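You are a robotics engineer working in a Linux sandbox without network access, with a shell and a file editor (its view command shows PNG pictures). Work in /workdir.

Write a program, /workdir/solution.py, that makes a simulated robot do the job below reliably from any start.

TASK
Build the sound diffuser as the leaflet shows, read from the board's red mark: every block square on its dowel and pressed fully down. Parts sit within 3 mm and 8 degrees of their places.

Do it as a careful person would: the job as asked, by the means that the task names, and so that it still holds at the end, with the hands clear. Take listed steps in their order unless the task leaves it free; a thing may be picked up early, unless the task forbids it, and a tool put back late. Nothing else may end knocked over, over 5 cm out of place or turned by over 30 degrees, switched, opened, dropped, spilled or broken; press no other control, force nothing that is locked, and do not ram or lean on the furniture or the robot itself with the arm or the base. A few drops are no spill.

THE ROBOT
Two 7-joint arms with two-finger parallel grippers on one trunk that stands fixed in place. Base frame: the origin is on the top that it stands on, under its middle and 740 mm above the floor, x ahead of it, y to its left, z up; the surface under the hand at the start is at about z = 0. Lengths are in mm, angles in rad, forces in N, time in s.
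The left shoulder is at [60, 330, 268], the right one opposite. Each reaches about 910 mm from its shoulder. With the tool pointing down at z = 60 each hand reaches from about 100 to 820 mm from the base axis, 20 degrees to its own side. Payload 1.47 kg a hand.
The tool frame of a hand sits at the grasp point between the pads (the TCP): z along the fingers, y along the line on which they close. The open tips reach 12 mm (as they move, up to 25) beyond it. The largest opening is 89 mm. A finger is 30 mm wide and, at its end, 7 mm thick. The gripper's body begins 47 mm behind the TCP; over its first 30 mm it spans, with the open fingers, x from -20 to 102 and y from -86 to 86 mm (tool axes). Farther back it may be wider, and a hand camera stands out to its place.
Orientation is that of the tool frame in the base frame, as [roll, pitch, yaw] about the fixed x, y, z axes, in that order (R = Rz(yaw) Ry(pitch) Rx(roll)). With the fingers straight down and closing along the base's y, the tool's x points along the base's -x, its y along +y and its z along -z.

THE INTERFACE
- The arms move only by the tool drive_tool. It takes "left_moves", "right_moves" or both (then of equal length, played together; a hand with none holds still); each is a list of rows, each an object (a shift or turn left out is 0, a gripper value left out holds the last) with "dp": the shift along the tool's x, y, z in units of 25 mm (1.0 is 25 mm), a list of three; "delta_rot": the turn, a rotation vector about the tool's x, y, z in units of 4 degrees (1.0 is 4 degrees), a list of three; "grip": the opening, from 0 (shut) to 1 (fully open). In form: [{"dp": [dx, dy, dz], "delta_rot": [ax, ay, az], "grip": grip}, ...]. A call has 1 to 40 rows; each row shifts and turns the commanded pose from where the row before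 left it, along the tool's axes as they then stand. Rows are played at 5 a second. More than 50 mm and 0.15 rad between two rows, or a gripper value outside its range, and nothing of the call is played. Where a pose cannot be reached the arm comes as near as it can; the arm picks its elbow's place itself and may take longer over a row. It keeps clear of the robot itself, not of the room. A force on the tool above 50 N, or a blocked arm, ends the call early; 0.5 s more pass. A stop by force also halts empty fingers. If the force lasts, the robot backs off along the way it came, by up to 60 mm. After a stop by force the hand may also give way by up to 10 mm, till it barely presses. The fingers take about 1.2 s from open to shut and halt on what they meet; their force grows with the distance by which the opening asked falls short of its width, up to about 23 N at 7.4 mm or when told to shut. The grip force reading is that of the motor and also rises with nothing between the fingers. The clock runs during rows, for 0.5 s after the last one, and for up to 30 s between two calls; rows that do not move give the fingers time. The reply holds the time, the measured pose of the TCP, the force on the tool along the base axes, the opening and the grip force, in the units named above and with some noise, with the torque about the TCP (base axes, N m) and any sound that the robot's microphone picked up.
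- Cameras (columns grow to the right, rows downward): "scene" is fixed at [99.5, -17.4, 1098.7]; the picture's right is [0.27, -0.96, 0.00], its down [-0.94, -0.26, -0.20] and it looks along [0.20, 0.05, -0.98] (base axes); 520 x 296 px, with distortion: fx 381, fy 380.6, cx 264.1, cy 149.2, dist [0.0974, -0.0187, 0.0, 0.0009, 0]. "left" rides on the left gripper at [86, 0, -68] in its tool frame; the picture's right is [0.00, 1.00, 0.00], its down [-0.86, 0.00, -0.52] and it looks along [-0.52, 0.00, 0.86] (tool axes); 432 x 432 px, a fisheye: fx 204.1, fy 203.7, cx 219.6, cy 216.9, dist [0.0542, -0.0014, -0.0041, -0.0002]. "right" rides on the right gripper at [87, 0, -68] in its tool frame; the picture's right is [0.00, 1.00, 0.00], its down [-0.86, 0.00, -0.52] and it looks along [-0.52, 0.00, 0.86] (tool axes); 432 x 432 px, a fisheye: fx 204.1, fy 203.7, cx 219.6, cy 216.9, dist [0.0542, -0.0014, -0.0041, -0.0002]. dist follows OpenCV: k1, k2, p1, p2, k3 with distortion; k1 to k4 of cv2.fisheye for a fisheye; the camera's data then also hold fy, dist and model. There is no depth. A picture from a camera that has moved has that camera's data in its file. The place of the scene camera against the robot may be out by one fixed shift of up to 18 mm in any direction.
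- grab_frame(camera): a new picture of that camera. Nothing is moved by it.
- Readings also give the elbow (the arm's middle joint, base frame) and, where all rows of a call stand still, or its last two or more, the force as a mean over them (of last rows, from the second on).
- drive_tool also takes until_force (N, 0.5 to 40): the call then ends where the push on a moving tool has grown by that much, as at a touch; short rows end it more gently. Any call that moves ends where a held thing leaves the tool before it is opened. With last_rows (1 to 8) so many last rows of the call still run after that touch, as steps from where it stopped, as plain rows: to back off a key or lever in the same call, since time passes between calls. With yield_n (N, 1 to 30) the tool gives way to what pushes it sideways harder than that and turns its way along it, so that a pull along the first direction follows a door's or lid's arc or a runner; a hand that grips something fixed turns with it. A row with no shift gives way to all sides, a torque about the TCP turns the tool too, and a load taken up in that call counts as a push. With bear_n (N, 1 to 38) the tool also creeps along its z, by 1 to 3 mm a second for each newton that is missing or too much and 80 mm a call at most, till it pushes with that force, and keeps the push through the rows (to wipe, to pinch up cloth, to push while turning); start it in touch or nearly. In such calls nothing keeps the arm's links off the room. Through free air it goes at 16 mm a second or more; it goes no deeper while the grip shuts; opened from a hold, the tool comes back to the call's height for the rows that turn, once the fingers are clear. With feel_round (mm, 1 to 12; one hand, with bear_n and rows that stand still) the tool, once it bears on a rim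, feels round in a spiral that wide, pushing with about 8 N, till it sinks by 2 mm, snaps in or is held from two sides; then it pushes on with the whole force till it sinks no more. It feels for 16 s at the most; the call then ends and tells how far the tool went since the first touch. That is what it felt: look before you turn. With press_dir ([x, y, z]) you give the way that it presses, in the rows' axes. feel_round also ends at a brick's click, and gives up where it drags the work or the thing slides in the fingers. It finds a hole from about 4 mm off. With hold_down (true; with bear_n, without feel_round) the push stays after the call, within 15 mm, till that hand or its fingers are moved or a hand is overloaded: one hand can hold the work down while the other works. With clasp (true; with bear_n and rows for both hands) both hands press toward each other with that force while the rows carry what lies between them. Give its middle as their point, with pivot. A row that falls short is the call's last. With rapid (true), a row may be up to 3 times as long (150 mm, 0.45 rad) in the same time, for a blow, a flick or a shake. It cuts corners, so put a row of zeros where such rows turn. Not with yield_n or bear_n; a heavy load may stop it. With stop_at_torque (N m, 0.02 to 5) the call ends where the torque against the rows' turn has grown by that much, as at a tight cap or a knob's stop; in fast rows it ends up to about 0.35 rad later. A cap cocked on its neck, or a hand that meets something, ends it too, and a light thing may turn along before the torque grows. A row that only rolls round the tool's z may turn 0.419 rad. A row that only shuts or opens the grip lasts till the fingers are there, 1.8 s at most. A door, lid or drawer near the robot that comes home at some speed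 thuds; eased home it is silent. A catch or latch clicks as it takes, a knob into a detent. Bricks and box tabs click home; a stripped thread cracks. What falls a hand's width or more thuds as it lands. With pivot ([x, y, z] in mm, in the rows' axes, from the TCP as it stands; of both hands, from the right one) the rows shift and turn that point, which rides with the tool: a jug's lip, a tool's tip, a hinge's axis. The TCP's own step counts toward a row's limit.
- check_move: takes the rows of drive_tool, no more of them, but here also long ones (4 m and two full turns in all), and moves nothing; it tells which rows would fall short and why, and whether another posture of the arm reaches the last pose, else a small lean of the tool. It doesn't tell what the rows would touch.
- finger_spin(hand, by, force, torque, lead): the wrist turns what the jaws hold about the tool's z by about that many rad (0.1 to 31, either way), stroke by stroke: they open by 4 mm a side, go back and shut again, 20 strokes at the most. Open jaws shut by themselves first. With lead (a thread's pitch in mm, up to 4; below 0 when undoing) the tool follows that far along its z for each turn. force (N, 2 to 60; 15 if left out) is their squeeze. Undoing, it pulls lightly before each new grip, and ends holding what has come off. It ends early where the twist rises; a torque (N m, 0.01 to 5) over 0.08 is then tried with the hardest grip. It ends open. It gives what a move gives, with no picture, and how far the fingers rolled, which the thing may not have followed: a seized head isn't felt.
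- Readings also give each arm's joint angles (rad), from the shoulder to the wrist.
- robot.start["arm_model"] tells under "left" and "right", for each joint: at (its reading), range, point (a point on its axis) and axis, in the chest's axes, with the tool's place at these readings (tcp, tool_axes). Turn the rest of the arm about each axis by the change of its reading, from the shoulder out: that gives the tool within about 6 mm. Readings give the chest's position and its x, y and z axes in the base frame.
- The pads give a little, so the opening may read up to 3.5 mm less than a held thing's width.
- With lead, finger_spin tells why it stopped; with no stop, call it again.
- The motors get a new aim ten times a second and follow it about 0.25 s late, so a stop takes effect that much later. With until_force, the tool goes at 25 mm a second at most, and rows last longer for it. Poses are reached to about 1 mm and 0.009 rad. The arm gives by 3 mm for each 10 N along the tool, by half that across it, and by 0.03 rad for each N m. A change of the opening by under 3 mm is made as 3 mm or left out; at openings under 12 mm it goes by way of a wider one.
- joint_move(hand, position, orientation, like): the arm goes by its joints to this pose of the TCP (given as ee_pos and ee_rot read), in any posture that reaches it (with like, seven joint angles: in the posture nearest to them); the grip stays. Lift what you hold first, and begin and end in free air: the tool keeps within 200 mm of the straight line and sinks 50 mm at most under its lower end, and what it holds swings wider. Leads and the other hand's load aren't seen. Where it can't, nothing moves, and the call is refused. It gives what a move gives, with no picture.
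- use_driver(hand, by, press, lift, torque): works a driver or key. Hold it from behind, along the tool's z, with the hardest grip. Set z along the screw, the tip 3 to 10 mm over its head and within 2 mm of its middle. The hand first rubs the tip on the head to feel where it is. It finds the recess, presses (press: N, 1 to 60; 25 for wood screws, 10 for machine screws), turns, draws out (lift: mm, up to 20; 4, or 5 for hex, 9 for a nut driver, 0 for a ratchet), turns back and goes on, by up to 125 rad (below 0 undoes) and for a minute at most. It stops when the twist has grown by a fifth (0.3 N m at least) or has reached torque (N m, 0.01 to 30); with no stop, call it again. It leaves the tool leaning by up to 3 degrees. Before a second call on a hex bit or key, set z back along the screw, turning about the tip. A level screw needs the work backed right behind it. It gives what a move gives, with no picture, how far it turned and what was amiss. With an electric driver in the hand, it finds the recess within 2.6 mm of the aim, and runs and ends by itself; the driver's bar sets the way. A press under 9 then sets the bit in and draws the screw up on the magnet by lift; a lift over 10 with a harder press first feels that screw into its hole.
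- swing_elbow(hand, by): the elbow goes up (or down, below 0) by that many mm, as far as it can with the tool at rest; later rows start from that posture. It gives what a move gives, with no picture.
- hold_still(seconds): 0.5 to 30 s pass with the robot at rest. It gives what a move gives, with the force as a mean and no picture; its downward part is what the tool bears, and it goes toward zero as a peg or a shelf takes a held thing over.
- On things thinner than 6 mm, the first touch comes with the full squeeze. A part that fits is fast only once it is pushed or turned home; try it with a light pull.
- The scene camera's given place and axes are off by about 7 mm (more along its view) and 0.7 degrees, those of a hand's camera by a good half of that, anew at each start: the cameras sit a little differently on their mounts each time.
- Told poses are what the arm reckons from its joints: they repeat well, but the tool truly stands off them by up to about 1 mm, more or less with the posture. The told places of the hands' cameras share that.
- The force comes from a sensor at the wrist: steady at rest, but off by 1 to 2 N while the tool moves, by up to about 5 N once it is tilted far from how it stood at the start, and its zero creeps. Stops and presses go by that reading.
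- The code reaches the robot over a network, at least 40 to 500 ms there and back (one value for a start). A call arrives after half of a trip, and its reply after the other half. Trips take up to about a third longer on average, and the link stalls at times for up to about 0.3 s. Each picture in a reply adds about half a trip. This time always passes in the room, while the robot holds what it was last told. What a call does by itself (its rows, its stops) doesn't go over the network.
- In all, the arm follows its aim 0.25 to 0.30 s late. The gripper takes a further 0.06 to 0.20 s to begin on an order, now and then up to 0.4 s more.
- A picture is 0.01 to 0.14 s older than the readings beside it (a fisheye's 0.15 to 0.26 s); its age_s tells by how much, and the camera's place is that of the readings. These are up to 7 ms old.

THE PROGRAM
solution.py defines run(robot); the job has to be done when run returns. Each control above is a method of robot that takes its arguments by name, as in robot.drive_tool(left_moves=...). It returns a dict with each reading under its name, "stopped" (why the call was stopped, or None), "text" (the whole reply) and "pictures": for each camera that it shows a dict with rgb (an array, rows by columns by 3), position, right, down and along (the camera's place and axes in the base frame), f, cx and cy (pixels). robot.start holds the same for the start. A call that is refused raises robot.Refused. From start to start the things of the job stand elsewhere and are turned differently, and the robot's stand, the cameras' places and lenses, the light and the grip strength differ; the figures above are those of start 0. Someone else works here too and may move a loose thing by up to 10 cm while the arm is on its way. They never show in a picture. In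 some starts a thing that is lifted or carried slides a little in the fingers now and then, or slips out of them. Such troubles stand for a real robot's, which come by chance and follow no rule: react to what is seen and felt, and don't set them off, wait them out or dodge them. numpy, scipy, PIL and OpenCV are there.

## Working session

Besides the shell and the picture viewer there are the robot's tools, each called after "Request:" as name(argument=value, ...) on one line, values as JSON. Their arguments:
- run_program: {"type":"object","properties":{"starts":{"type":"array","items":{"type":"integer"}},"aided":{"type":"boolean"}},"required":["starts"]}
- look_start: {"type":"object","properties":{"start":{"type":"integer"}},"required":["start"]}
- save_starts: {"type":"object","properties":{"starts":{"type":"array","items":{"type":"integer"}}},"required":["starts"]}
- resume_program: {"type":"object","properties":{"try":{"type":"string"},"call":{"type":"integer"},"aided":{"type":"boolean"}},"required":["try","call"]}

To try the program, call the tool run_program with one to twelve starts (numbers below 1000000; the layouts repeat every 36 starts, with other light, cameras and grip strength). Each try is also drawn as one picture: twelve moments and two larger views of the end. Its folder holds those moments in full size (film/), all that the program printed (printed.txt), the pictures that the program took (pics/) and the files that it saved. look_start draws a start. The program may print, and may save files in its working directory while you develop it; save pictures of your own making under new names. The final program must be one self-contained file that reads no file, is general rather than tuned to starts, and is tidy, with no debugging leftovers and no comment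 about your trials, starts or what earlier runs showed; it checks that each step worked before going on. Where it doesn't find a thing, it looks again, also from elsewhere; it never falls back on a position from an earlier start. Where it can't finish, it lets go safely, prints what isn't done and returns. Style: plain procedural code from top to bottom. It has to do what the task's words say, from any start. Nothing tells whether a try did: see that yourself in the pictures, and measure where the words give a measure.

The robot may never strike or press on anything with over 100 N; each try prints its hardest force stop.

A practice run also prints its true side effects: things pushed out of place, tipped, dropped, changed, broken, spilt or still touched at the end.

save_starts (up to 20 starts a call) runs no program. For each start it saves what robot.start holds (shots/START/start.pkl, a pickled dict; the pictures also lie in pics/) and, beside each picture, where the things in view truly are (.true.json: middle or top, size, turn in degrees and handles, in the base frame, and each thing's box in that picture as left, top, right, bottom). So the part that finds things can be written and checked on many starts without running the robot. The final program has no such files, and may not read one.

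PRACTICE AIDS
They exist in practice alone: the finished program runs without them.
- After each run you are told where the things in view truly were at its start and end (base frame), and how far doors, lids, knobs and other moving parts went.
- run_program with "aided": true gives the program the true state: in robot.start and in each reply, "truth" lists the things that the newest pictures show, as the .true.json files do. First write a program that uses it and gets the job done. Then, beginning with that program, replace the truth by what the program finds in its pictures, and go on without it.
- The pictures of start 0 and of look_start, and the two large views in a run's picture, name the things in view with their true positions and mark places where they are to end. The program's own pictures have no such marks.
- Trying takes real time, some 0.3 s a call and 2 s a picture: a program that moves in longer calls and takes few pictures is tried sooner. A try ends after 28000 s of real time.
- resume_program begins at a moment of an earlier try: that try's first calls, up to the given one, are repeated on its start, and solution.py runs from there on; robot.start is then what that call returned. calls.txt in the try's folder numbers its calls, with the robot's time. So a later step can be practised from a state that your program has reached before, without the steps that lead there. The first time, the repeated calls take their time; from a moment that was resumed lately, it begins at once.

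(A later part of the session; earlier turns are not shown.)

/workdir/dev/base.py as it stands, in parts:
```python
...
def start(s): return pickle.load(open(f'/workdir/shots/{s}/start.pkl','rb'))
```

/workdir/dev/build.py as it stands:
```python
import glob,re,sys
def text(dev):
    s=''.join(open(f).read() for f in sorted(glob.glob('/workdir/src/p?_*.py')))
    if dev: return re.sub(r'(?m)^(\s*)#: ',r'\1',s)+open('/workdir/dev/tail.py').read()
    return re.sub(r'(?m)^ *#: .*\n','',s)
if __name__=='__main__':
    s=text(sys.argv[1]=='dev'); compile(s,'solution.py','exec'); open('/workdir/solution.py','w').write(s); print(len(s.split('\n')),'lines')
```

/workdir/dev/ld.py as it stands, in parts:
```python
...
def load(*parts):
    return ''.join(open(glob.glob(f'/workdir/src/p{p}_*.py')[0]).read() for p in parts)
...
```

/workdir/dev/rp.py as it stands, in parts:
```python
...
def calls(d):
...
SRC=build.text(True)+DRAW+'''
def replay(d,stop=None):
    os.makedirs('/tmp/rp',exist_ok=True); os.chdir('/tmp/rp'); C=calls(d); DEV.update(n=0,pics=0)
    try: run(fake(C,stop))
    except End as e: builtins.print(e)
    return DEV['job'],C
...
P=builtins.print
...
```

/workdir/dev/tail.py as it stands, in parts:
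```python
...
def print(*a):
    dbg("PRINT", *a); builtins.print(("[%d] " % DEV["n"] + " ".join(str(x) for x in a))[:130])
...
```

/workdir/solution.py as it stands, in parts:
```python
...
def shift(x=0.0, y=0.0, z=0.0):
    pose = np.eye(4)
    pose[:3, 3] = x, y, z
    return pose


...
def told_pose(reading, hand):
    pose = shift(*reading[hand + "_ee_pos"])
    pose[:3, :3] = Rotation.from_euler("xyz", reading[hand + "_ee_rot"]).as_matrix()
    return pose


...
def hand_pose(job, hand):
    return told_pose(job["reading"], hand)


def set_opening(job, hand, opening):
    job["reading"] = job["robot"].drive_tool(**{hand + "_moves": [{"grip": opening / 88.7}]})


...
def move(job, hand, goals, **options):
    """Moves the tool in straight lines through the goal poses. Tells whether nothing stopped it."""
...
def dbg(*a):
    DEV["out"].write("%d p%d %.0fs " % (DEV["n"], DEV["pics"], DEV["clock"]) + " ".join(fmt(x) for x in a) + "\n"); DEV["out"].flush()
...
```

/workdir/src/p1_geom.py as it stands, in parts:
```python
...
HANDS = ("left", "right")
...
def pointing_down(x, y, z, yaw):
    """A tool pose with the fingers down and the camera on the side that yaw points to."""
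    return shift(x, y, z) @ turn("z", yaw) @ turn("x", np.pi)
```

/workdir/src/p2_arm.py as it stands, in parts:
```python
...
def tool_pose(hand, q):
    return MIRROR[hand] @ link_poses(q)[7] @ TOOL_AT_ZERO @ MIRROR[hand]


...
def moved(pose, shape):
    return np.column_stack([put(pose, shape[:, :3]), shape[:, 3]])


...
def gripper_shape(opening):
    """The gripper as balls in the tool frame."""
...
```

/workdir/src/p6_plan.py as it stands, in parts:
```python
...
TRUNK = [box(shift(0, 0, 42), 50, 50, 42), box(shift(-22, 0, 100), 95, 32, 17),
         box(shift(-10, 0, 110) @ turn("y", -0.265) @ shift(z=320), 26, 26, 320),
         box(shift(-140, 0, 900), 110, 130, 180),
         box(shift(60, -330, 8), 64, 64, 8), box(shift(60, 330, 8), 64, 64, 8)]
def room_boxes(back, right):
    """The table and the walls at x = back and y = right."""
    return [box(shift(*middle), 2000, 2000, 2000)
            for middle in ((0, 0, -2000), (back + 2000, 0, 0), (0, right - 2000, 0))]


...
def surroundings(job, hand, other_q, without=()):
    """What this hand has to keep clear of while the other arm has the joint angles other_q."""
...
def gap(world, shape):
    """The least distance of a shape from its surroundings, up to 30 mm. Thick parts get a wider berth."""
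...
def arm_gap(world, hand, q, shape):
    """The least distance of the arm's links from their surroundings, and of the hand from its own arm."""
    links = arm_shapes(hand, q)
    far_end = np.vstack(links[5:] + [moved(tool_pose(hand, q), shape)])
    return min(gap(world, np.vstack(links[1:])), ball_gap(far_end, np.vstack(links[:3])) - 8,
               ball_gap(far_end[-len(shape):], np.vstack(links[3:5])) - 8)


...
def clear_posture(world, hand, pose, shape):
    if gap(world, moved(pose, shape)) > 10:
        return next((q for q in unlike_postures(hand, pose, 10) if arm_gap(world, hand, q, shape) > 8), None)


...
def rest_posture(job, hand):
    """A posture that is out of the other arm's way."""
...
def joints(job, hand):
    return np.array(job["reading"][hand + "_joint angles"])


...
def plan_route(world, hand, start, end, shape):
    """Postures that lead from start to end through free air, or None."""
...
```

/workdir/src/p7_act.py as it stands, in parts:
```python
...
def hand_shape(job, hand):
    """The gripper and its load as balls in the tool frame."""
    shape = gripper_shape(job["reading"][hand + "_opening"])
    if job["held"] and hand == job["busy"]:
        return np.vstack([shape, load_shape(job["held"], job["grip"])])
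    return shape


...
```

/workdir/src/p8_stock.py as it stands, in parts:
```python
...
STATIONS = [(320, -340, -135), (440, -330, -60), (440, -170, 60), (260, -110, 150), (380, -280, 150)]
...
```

```bash
cd /workdir/dev && python3 - <<'E'
from rp import *
C=calls('010_start37')
for k in (67,181,204):
    for t in C[k][2]['truth']:
        if t['foot_top_z'][0]>5: print(k,t)
print(json.load(open('/workdir/shots/1/pics/000_scene.true.json')).keys())
for f in glob.glob('/workdir/runs/00[567]*/*.pkl'):
    l=pickle.load(open(f,'rb')); print(f,[ (t['name'],t['foot_top_z']) for t in (l[-1][1].get('truth') or []) if t['foot_top_z'][0]>5] if l else None)
E
grep -n "OFF\|stopped" ../runs/005_start0/printed.txt | cut -c1-120 | head -12; ls ../runs/010_start37 ../runs/010_start37/film; grep -c -i "click\|sound" ../runs/010_start37/dbg.txt
```

```text
67 {'name': 'beige block', 'centre': [346.0, -83.0, 37.0], 'size': [37.0, 37.0, 30.0], 'yaw': 88.0, 'tilt': 0, 'foot_top_z': [22.0, 52.0]}
181 {'name': 'beige block', 'centre': [420.0, -125.0, 37.0], 'size': [37.0, 37.0, 30.0], 'yaw': -3.0, 'tilt': 0, 'foot_top_z': [22.0, 52.0]}
181 {'name': 'beige block', 'centre': [303.0, -195.0, 37.0], 'size': [37.0, 37.0, 30.0], 'yaw': 177.0, 'tilt': 0, 'foot_top_z': [22.0, 52.0]}
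181 {'name': 'beige block', 'centre': [377.0, -236.0, 37.0], 'size': [37.0, 37.0, 30.0], 'yaw': 87.0, 'tilt': 0, 'foot_top_z': [22.0, 52.0]}
181 {'name': 'beige block', 'centre': [346.0, -83.0, 37.0], 'size': [37.0, 37.0, 30.0], 'yaw': 88.0, 'tilt': 0, 'foot_top_z': [22.0, 52.0]}
181 {'name': 'beige block', 'centre': [381.0, -161.0, 37.0], 'size': [37.0, 37.0, 30.0], 'yaw': -2.0, 'tilt': 0, 'foot_top_z': [22.0, 52.0]}
181 {'name': 'teal block', 'centre': [384.0, -85.0, 49.0], 'size': [37.0, 37.0, 55.0], 'yaw': 88.0, 'tilt': 0, 'foot_top_z': [21.0, 76.0]}
204 {'name': 'beige block', 'centre': [420.0, -125.0, 37.0], 'size': [37.0, 37.0, 30.0], 'yaw': -3.0, 'tilt': 0, 'foot_top_z': [22.0, 52.0]}
204 {'name': 'beige block', 'centre': [303.0, -195.0, 37.0], 'size': [37.0, 37.0, 30.0], 'yaw': 177.0, 'tilt': 0, 'foot_top_z': [22.0, 52.0]}
204 {'name': 'beige block', 'centre': [377.0, -237.0, 37.0], 'size': [37.0, 37.0, 30.0], 'yaw': 87.0, 'tilt': 0, 'foot_top_z': [22.0, 52.0]}
204 {'name': 'beige block', 'centre': [346.0, -83.0, 37.0], 'size': [37.0, 37.0, 30.0], 'yaw': 88.0, 'tilt': 0, 'foot_top_z': [22.0, 52.0]}
204 {'name': 'beige block', 'centre': [381.0, -161.0, 37.0], 'size': [37.0, 37.0, 30.0], 'yaw': -2.0, 'tilt': 0, 'foot_top_z': [22.0, 52.0]}
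204 {'name': 'teal block', 'centre': [306.0, -119.0, 49.0], 'size': [37.0, 37.0, 55.0], 'yaw': 87.0, 'tilt': 0, 'foot_top_z': [21.0, 76.0]}
204 {'name': 'teal block', 'centre': [384.0, -85.0, 49.0], 'size': [37.0, 37.0, 55.0], 'yaw': 88.0, 'tilt': 0, 'foot_top_z': [21.0, 76.0]}
dict_keys(['time_s', 'things'])
/workdir/runs/006_start0/log.pkl [('brown block', [21.0, 101.0])]
/workdir/runs/007_start0/log.pkl [('brown block', [21.0, 101.0])]
/workdir/runs/005_start0/log.pkl []
44:grip right [ 349.  -235.8   68.5]  F [0.2, -0.6, -0.2] [0.06, 0.01, 0.0] op 42.3 0.1 dt 1.4 real 1.2 stopped in row 1
57:OFF (0, 0)
62:OFF (0, 4)
67:OFF (0, 3)
72:OFF (0, 2)
77:OFF (0, -4)
82:OFF (0, -3)
87:OFF (0, -2)
92:OFF (0, 0)
../runs/010_start37:
calls.pkl
calls.txt
dbg.txt
film
film.png
pics
printed.txt
solution.py

../runs/010_start37/film:
00_0s.png
01_24s.png
02_51s.png
03_80s.png
04_103s.png
05_130s.png
06_164s.png
07_209s.png
08_262s.png
09_324s.png
10_410s.png
11_487s.png
0
```

View /workdir/runs/010_start37/film.png

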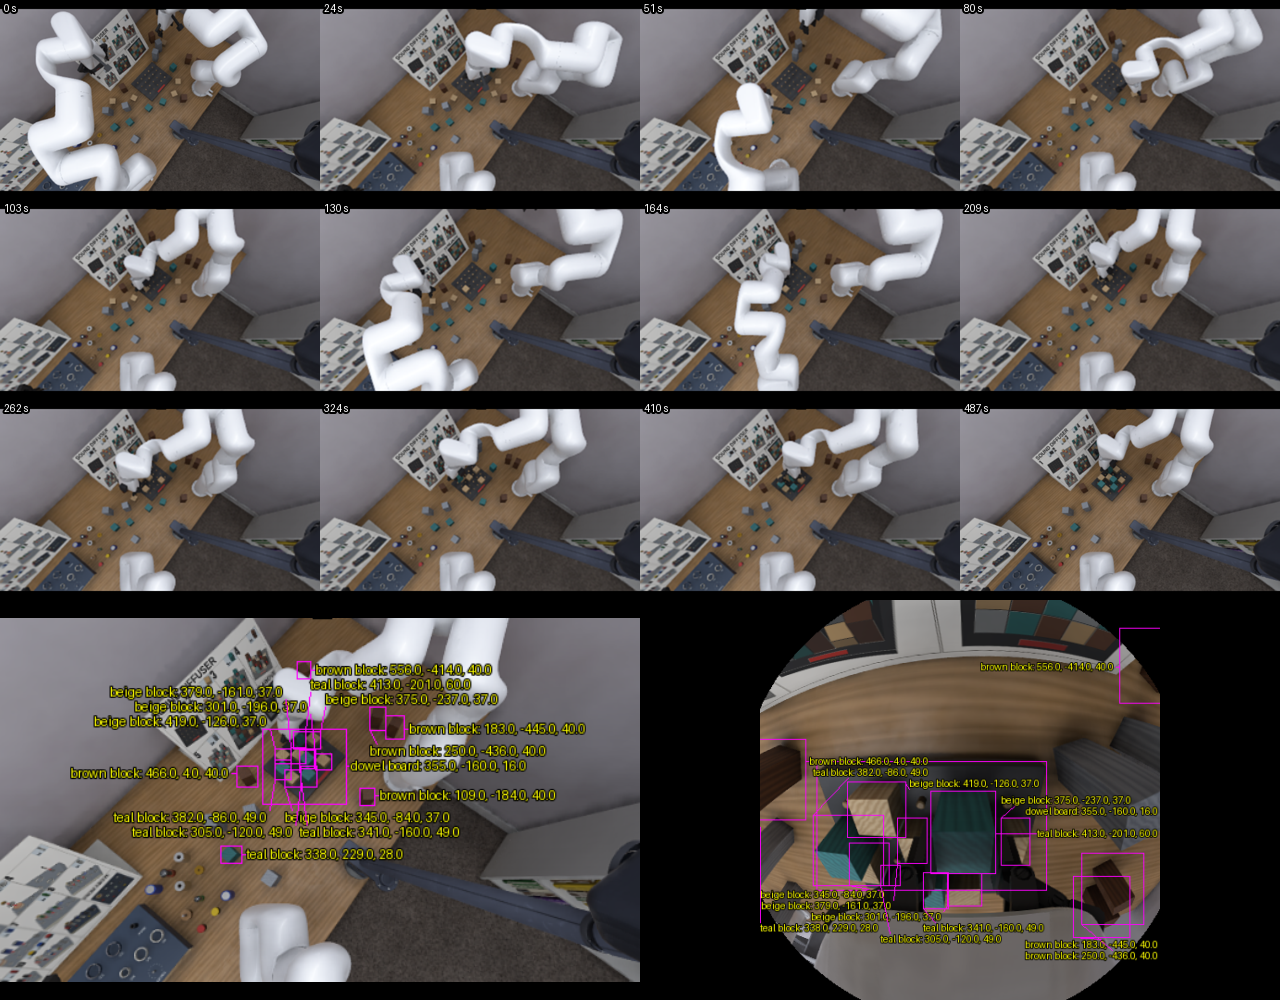

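```bash
cd /workdir && cat > dev/e2.py <<'E'

def real_run(robot):
    h='left'; job={'robot':robot,'reading':robot.start,'aim':{h:told_pose(robot.start,h)}}
    T=hand_pose(job,h); T[:3,3]=190.0,-28.76,54.83
    still=[{'dp':[0,0,0]}]
    def rep(tag):
        r=job['reading']; job['aim'][h]=hand_pose(job,h); dbg('RES',tag,hand_pose(job,h)[:3,3]-T[:3,3],r[h+'_contact_force'],r[h+'_opening'],(r['stopped'] or '')[:60])
    def truth(): dbg('RES',[(t['name'],t['centre'],t['foot_top_z']) for t in robot.grab_frame(camera=h)['truth'] if 'board' in t['name'] or t['foot_top_z'][0]>5])
    move(job,h,[shift(z=14)@T])
    job['reading']=robot.drive_tool(left_moves=still*3,bear_n=14,feel_round=3); rep('feel'); truth()
    job['reading']=robot.drive_tool(left_moves=still*8,bear_n=14); rep('bear14'); truth()
    S=hand_pose(job,h)
    set_opening(job,h,49); move(job,h,[shift(z=35)@S]); set_opening(job,h,15); move(job,h,[shift(z=24)@S]);
    for n in (5,15,25,35):
        job['reading']=robot.drive_tool(left_moves=still*10,bear_n=n); rep('top%d'%n); truth()
    move(job,h,[shift(z=35)@S]); set_opening(job,h,49); move(job,h,[S]); set_opening(job,h,0)
    for z in (1,2,3,5,8):
        move(job,h,[shift(z=z)@S]); rep('pull')
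    truth()
E
python3 dev/build.py dev; cat dev/e2.py >> solution.py
```

```text
1113 lines
```

Request:
resume_program(try="runs/010_start39", call=49, aided=true)

```text
start 39: the program ran to its end; ended at 112 s after 27 calls; force stops 0; side effects: df beige2 is still touched; picture: runs/012_start39/film.png
truly, at the start (base frame, mm): dowel board middle [266.0, -14.0, 16.0], turned 0.0 degrees; beige block middle [569.0, 249.0, 15.0], turned 76.0 degrees; beige block middle [492.0, -163.0, 15.0], turned -156.0 degrees; beige block middle [446.0, 186.0, 15.0], turned -91.0 degrees; beige block middle [435.0, -240.0, 15.0], turned 94.0 degrees; beige block middle [247.0, -174.0, 15.0], turned -161.0 degrees; teal block middle [80.0, 236.0, 28.0], turned -89.0 degrees; teal block middle [382.0, -162.0, 28.0], turned 155.0 degrees; teal block middle [147.0, 144.0, 28.0], turned -40.0 degrees; teal block middle [302.0, 295.0, 28.0], turned 169.0 degrees; teal block middle [295.0, 167.0, 28.0], turned 114.0 degrees; brown block middle [608.0, -333.0, 40.0], turned 144.0 degrees; brown block middle [393.0, 301.0, 40.0], turned -90.0 degrees; brown block middle [473.0, -329.0, 40.0], turned 83.0 degrees; brown block middle [288.0, -425.0, 40.0], turned -60.0 degrees; brown block middle [253.0, -266.0, 40.0], turned -169.0 degrees
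truly, at the end (base frame, mm): dowel board middle [265.0, -14.0, 21.0], turned 0.0 degrees; beige block middle [569.0, 249.0, 15.0], turned 76.0 degrees; beige block middle [492.0, -163.0, 15.0], turned -156.0 degrees; beige block middle [190.0, -28.0, 45.0], turned -180.0 degrees; beige block middle [435.0, -240.0, 15.0], turned 94.0 degrees; beige block middle [247.0, -174.0, 15.0], turned -161.0 degrees; teal block middle [80.0, 236.0, 28.0], turned -89.0 degrees; teal block middle [382.0, -162.0, 28.0], turned 155.0 degrees; teal block middle [147.0, 144.0, 28.0], turned -40.0 degrees; teal block middle [302.0, 295.0, 28.0], turned 169.0 degrees; teal block middle [295.0, 167.0, 28.0], turned 114.0 degrees; brown block middle [608.0, -333.0, 40.0], turned 144.0 degrees; brown block middle [393.0, 301.0, 40.0], turned -90.0 degrees; brown block middle [473.0, -329.0, 40.0], turned 83.0 degrees; brown block middle [288.0, -425.0, 40.0], turned -60.0 degrees; brown block middle [253.0, -266.0, 40.0], turned -169.0 degrees
clock 112 real 31
```

```bash
cd /workdir && d=$(ls -d runs/012*); grep -E "RES|text:" $d/dbg.txt | cut -c1-200
```

```text
2 p0 84s   text: the left tool went since the first touch: [-0.2, 1.3, -7.8] | stopped in row 3 (left hand): it sank and bears again, or is held from two sides; the commanded pose is now the measured 
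2 p0 84s RES feel [-0.90 0.76 1.87] (0.10 0.10 2.50) 37.10 stopped in row 3 (left hand): it sank and bears again, or is
3 p1 84s RES ((dowel board (266.00 -14.00 16.00) (0.00 32.00)) (beige block (190.00 -28.00 37.00) (22.00 52.00)))
4 p1 86s RES bear14 [-0.50 0.16 1.57] (-1.80 5.40 13.90) 37.10 
5 p2 86s RES ((dowel board (266.00 -14.00 16.00) (0.00 32.00)) (beige block (191.00 -28.00 37.00) (22.00 52.00)))
10 p2 94s RES top5 [-0.60 -0.34 22.67] (-0.90 1.90 5.30) 15.00 
11 p3 94s RES ((dowel board (266.00 -14.00 16.00) (0.00 32.00)) (beige block (191.00 -29.00 37.00) (22.00 52.00)))
12 p3 96s RES top15 [-0.40 -0.54 22.37] (-3.90 5.10 16.40) 16.10 
13 p4 96s RES ((dowel board (266.00 -14.00 16.00) (0.00 32.00)) (beige block (191.00 -29.00 37.00) (22.00 52.00)))
14 p4 99s   text: heard: snap
14 p4 99s RES top25 [-0.40 -1.14 21.57] (-4.60 8.20 24.00) 16.80 
15 p5 99s RES ((dowel board (266.00 -14.00 16.00) (0.00 32.00)) (beige block (190.00 -28.00 36.00) (21.00 51.00)))
16 p5 102s RES top35 [-0.20 -1.64 21.47] (-6.00 11.20 34.80) 17.10 
17 p6 102s RES ((dowel board (266.00 -14.00 16.00) (0.00 32.00)) (beige block (191.00 -28.00 36.00) (21.00 51.00)))
18 p6 103s   text: stopped in row 1 (left hand): the held thing left the tool; the commanded pose is now the measured one
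22 p6 108s RES pull [-0.80 0.26 1.87] (2.10 0.40 0.10) 37.10 
23 p6 109s RES pull [0.00 -0.84 3.97] (-0.40 -0.20 -5.20) 37.10 
24 p6 110s RES pull [-0.50 0.76 4.17] (0.20 0.00 -5.00) 36.80 
25 p6 111s RES pull [-0.50 -0.24 6.57] (0.10 0.20 -5.30) 36.80 
26 p6 112s RES pull [-0.90 0.46 11.77] (-0.10 0.00 -5.60) 36.80 
27 p7 112s RES ((dowel board (265.00 -14.00 21.00) (0.00 43.00)) (beige block (190.00 -28.00 45.00) (29.00 61.00)))
```

```bash
cd /workdir && grep -n "heard" runs/*/dbg.txt runs/*/printed.txt | cut -c1-200; cut -c1-190 runs/007_start0/printed.txt | tail -24; cd dev; python3 - <<'E'
from rp import *
C=calls('012_start39'); print({k:v for k,v in C[14][2].items() if not k.startswith(('left','right','chest','truth','text'))})
E
```

```text
runs/010_start37/dbg.txt:197:177 p41 335s   text: heard: snap | stopped in row 2 (right hand): the force on the tool changed by as much as was asked; the commanded pose now lies on the row's line, as 
runs/010_start37/dbg.txt:228:200 p46 376s   text: heard: snap | stopped in row 2 (right hand): the force on the tool changed by as much as was asked; the commanded pose now lies on the row's line, as 
runs/010_start37/dbg.txt:274:228 p51 431s   text: heard: snap | stopped in row 2 (right hand): the force on the tool changed by as much as was asked; the commanded pose now lies on the row's line, as 
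runs/012_start39/dbg.txt:13:14 p4 99s   text: heard: snap
go right [325.9   6.9 125.2] err [ 0.88  1.95 17.7 ] [0.19 0.14 0.13] F [-10.2, -10.1, 33.9] [-0.33, 0.4, 0.02] op 0.0 16.8 dt 1.4 real 1.1 None []
go right [325.9   7.1 125.2] err [ 0.88  2.15 20.2 ] [0.19 0.14 0.13] F [-11.6, -11.9, 38.1] [-0.34, 0.42, 0.02] op 0.0 17.1 dt 1.5 real 1.1 None []
go right [324.9   4.8 160.7] err [-0.12 -0.15  0.7 ] [ 0.1  -0.1   0.02] F [-0.1, 0.0, 0.1] [0.0, -0.04, -0.01] op 0.0 18.9 dt 1.0 real 0.8 None []
[{'name': 'brown block', 'centre': [325.0, 5.0, 61.0], 'size': [37.0, 37.0, 80.0], 'yaw': 6.0, 'tilt': 0, 'foot_top_z': [21.0, 101.0]}]
go right [330.1 139.4 161.2] err [0.09 0.19 1.2 ] [-0.15 -0.02  0.02] F [0.0, 0.2, -0.3] [-0.01, -0.02, 0.0] op 0.0 18.5 dt 1.6 real 1.0 None []
go right [329.7 139.5  55.7] err [-0.31  0.29  0.7 ] [-0.15 -0.02  0.13] F [0.1, -0.1, 0.2] [0.03, 0.0, 0.0] op 0.0 18.7 dt 1.2 real 0.8 None []
go right [330.4 138.8  45. ] err [ 0.39 -0.41  5.  ] [-0.03 -0.    0.02] F [-0.1, -0.3, 0.9] [0.0, 0.0, 0.0] op 0.0 18.3 dt 3.4 real 2.1 stopped in row 14 (right hand): the force on the tool
go right [329.9 138.8  45. ] err [-0.5  0.   1.5] [ 0.01 -0.11  0.11] F [0.9, -0.1, 2.9] [-0.02, 0.02, 0.01] op 0.0 16.9 dt 1.5 real 1.2 None []
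go right [329.  138.3 160. ] err [-1.01 -0.91  0.  ] [-0.02 -0.12  0.13] F [-0.2, -0.4, -0.4] [0.05, -0.03, -0.01] op 0.0 18.6 dt 1.2 real 2.2 None []
go right [201.1  68.6 159.9] err [-0.61  0.19 -0.1 ] [ 0.11 -0.16  0.02] F [-0.2, 0.2, -0.1] [-0.02, -0.02, 0.0] op 0.0 18.3 dt 1.5 real 0.9 None []
go right [200.9  69.1  32.2] err [-0.81  0.69  0.2 ] [-0.08 -0.12  0.02] F [-0.1, -0.1, 0.2] [0.03, -0.03, 0.0] op 0.0 18.8 dt 1.4 real 0.9 None []
go right [200.8  69.   24.4] err [-0.91  0.59  7.4 ] [ 0.05 -0.11  0.02] F [-0.1, -0.3, 0.4] [0.0, -0.01, 0.0] op 0.0 18.9 dt 2.7 real 1.4 stopped in row 10 (right hand): the force on the to
go right [200.8  69.   24.4] err [0.  0.  1.5] [-0.01  0.11 -0.  ] F [-0.5, -0.8, 2.6] [-0.05, 0.01, 0.02] op 0.0 18.6 dt 1.4 real 0.8 None []
go right [201.7  68.1 160.3] err [-0.01 -0.31  0.3 ] [ 0.1  -0.1   0.02] F [0.1, -0.1, 0.0] [0.01, 0.0, 0.0] op 0.0 18.7 dt 1.4 real 1.8 None []
go right [325.5   4.7 159.8] err [ 0.48 -0.25 -0.2 ] [ 0.08  0.12 -0.04] F [-0.1, 0.1, 0.1] [-0.02, -0.02, -0.01] op 0.0 19.0 dt 1.4 real 0.9 None []
grip right [325.7   4.6 159.6]  F [0.1, 0.0, 0.0] [0.01, 0.0, -0.01] op 52.8 0.1 dt 1.7 real 0.8 None []
go right [325.4   4.9 104.9] err [ 0.38 -0.05 -0.1 ] [0.03 0.   0.07] F [0.1, 0.2, 0.3] [-0.02, 0.0, 0.0] op 52.8 0.0 dt 1.0 real 0.6 None []
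grip right [325.2   4.7 104.9]  F [-0.3, 0.2, 0.2] [-0.02, -0.04, 0.0] op 36.8 23.4 dt 1.4 real 0.9 None []
go right [325.2   4.9 106.5] err [ 0.18 -0.05 -0.5 ] [0.09 0.01 0.07] F [-0.1, 0.0, -0.5] [0.01, -0.03, -0.01] op 36.8 22.9 dt 1.2 real 1.0 None []
go right [325.3   4.9 108.6] err [ 0.28 -0.05 -0.4 ] [0.09 0.01 0.07] F [0.0, 0.1, -0.4] [0.0, -0.01, -0.01] op 36.8 22.7 dt 1.3 real 1.8 None []
go right [325.1   4.8 110.4] err [ 0.08 -0.15 -0.6 ] [0.09 0.01 0.07] F [0.2, 0.1, -0.8] [0.0, 0.01, 0.0] op 36.8 22.5 dt 1.2 real 0.9 None []
go right [325.    4.9 113. ] err [-0.02 -0.05  0.  ] [0.09 0.01 0.07] F [-0.1, 0.0, -0.5] [0.0, 0.0, 0.0] op 36.8 23.1 dt 1.2 real 0.9 None []
go right [325.1   4.7 114.7] err [ 0.08 -0.25 -0.3 ] [0.09 0.01 0.07] F [-0.2, 0.0, -0.5] [0.0, -0.03, 0.0] op 36.8 22.6 dt 1.4 real 1.0 None []
go right [325.1   4.7 116.6] err [ 0.08 -0.25 -0.4 ] [0.09 0.01 0.07] F [-0.1, -0.2, -0.6] [0.03, -0.03, 0.0] op 36.8 23.3 dt 1.2 real 0.8 None []
{'stopped': None, 'clock': 99.2, 'heard': 'snap', 'pictures': {}}
```

```bash
cd /workdir/dev && cat > a3.py <<'E'
from rp import *
exec(SRC)
for s in range(36):
    r=pickle.load(open(f'/workdir/shots/{s}/start.pkl','rb'))
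    job=dict(reading=r,room=room_boxes(690,-495),fixtures=TRUNK,clutter=KDTree(np.zeros((0,3))),board=None,blocks=[])
    job['rest']={h:rest_posture(job,h) for h in HANDS}
    h='right'; w=surroundings(job,h,job['rest']['left']); q0=joints(job,h); sh=gripper_shape(88)
    out=[]
    for x,y,yaw in STATIONS[::1 if q0[6]>0 else -1]:
        q=clear_posture(w,h,pointing_down(x,y,320,np.radians(yaw)),sh)
        if q is None: out.append('x'); continue
        rt=plan_route(w,h,q0,q,sh); out.append(rt and len(rt))
        if not rt: out.append(np.array([arm_gap(w,h,p,sh) for p in np.linspace(q0,q,6)]).round())
        q0=q
    wl=surroundings(job,'left',joints(job,h)); rt=plan_route(wl,'left',joints(job,'left'),job['rest']['left'],sh)
    if s<14 or None in [o for o in out if not isinstance(o,np.ndarray)] or not rt: P(s,joints(job,h),out,rt and len(rt))
E
python3 a3.py
```

```text
0 [ 0.41  0.01  0.07  1.89  0.    1.25 -2.66] [1, 1, 1, 1, 1] 1
1 [ 1.57 -1.16 -0.82  2.02 -0.81  1.96 -2.36] [None, array([-167., -158., -127.,  -79.,  -26.,   21.]), 1, 1, 1, 1] 1
2 [-1.14 -0.4   0.84  2.15  0.31  1.28  2.7 ] [1, 1, 1, 1, 1] 1
3 [ 1.09 -0.46 -0.43  2.18 -0.19  1.39 -2.4 ] [None, array([-32., -31., -25., -14.,   1.,  21.]), 1, 1, 1, 1] 1
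4 [ 0.62  0.64 -0.88  1.42  0.49  1.31  2.86] [None, array([-26.,  26.,   4.,   3.,  17.,  30.]), 1, 1, 1, 1] 1
5 [ 1.81 -0.62 -1.48  1.83 -0.62  1.41 -2.68] [None, array([ -95., -102.,  -91.,  -65.,  -26.,   21.]), 1, 1, 1, 1] 2
6 [-1.22 -0.27 -0.02  2.08 -0.01  1.32  1.9 ] [None, array([-265., -200., -123.,  -50.,    5.,   30.]), 1, 1, 1, 1] 2
7 [-1.03 -0.41  0.38  2.09  0.15  1.44  2.44] [None, array([-77., -32.,  -1.,  23.,  30.,  30.]), 1, 1, 1, 1] 2
8 [-1.06 -0.55  0.51  2.26  0.26  1.38  2.48] [None, array([-23.,   8.,  27.,  30.,  30.,  30.]), 1, 1, 1, 1] 2
9 [ 0.47 -0.01  0.1   1.99  0.    1.16 -2.57] [1, 1, 1, 1, 1] 1
10 [ 1.61 -0.54 -1.1   2.15 -0.5   1.29 -2.42] [None, array([-74., -77., -68., -47., -17.,  21.]), 1, 1, 1, 1] 1
11 [ 0.62  0.64 -0.88  1.42  0.49  1.31  2.86] [None, array([-26.,  26.,   4.,   3.,  17.,  30.]), 1, 1, 1, 1] 1
12 [ 0.41  0.07  0.23  1.89 -0.02  1.18 -2.5 ] [1, 1, 1, 1, 1] 1
13 [ 0.13  0.1   0.39  1.89 -0.04  1.16 -2.61] [1, 1, 1, 1, 1] 1
16 [ 1.48 -0.48 -1.32  2.04 -0.49  1.27 -2.79] [None, array([-83., -80., -68., -46., -16.,  21.]), 1, 1, 1, 1] 1
18 [ 1.43 -0.46 -0.87  2.14 -0.36  1.32 -2.44] [None, array([-51., -54., -48., -33.,  -9.,  21.]), 1, 1, 1, 1] 1
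21 [ 1.04 -0.9  -0.69  2.31 -0.52  1.61 -2.59] [None, array([-137., -110.,  -77.,  -43.,   -9.,   21.]), 1, 1, 1, 1] 2
22 [ 1.62 -0.65 -1.12  2.17 -0.59  1.34 -2.38] [None, array([-98., -97., -82., -55., -20.,  21.]), 1, 1, 1, 1] 1
23 [-0.69  0.7   1.02  1.41 -0.6   1.36 -2.8 ] [None, array([-57.,  -6.,  30.,  30.,  30.,  21.]), 1, 1, 1, 1] 1
24 [ 0.66  0.67 -0.94  1.41  0.54  1.33  2.83] [None, array([-26.,  24.,   1.,  -0.,  15.,  30.]), 1, 1, 1, 1] 1
25 [-1.21 -0.27 -0.04  2.06 -0.01  1.35  1.9 ] [None, array([-266., -200., -124.,  -51.,    5.,   30.]), 1, 1, 1, 1] 1
26 [ 1.45 -0.34 -0.88  2.07 -0.27  1.31 -2.47] [None, array([-20., -31., -33., -25.,  -7.,  21.]), 1, 1, 1, 1] 1
27 [-0.71  0.73  1.06  1.41 -0.63  1.37 -2.78] [None, array([-61.,  -9.,  30.,  30.,  30.,  21.]), 1, 1, 1, 1] 1
30 [-1.53 -0.27 -0.02  2.03 -0.01  1.38  1.59] [None, array([-286., -238., -163.,  -74.,   -5.,   30.]), 1, 1, 1, 1] 2
31 [ 1.03 -0.44 -0.37  2.08 -0.15  1.48 -2.44] [None, array([-24., -24., -20., -10.,   3.,  21.]), 1, 1, 1, 1] 1
35 [ 1.27 -0.8  -0.72  2.21 -0.49  1.58 -2.43] [None, array([-123., -104.,  -78.,  -46.,  -12.,   21.]), 1, 1, 1, 1] 1
```

```bash
cd /workdir/dev && cat > a4.py <<'E'
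from rp import *
exec(SRC)
for d in ('010_start36','010_start38'):
    job,C=replay(d,2)
    h='right'; w=surroundings(job,h,joints(job,'left')); q0=joints(job,h); sh=hand_shape(job,h); P(q0,C[0][2]['right_joint angles'])
    x,y,yaw=STATIONS[::1 if q0[6]>0 else -1][0]
    q=clear_posture(w,h,pointing_down(x,y,320,np.radians(yaw)),sh)
    P(np.array([(arm_gap(w,h,p,sh),gap(w,moved(tool_pose(h,p),sh))) for p in np.linspace(q0,q,6)]).round().T)
E
python3 a4.py
```

```text
[2] Setback: there is no free way for the right arm
end
[ 1.46 -0.32 -0.92  2.17 -0.27  1.18 -2.47] [1.457, -0.316, -0.918, 2.166, -0.271, 1.183, -2.473]
[[-16. -28. -31. -25.  -7.  21.]
 [ 30.  30.  30.  30.  30.  30.]]
[2] Setback: there is no free way for the right arm
end
[ 1.23 -0.88 -0.7   2.28 -0.52  1.6  -2.43] [1.229, -0.881, -0.703, 2.281, -0.524, 1.6, -2.426]
[[-138. -115.  -84.  -49.  -13.   21.]
 [  30.   30.   30.   30.   30.   30.]]
```

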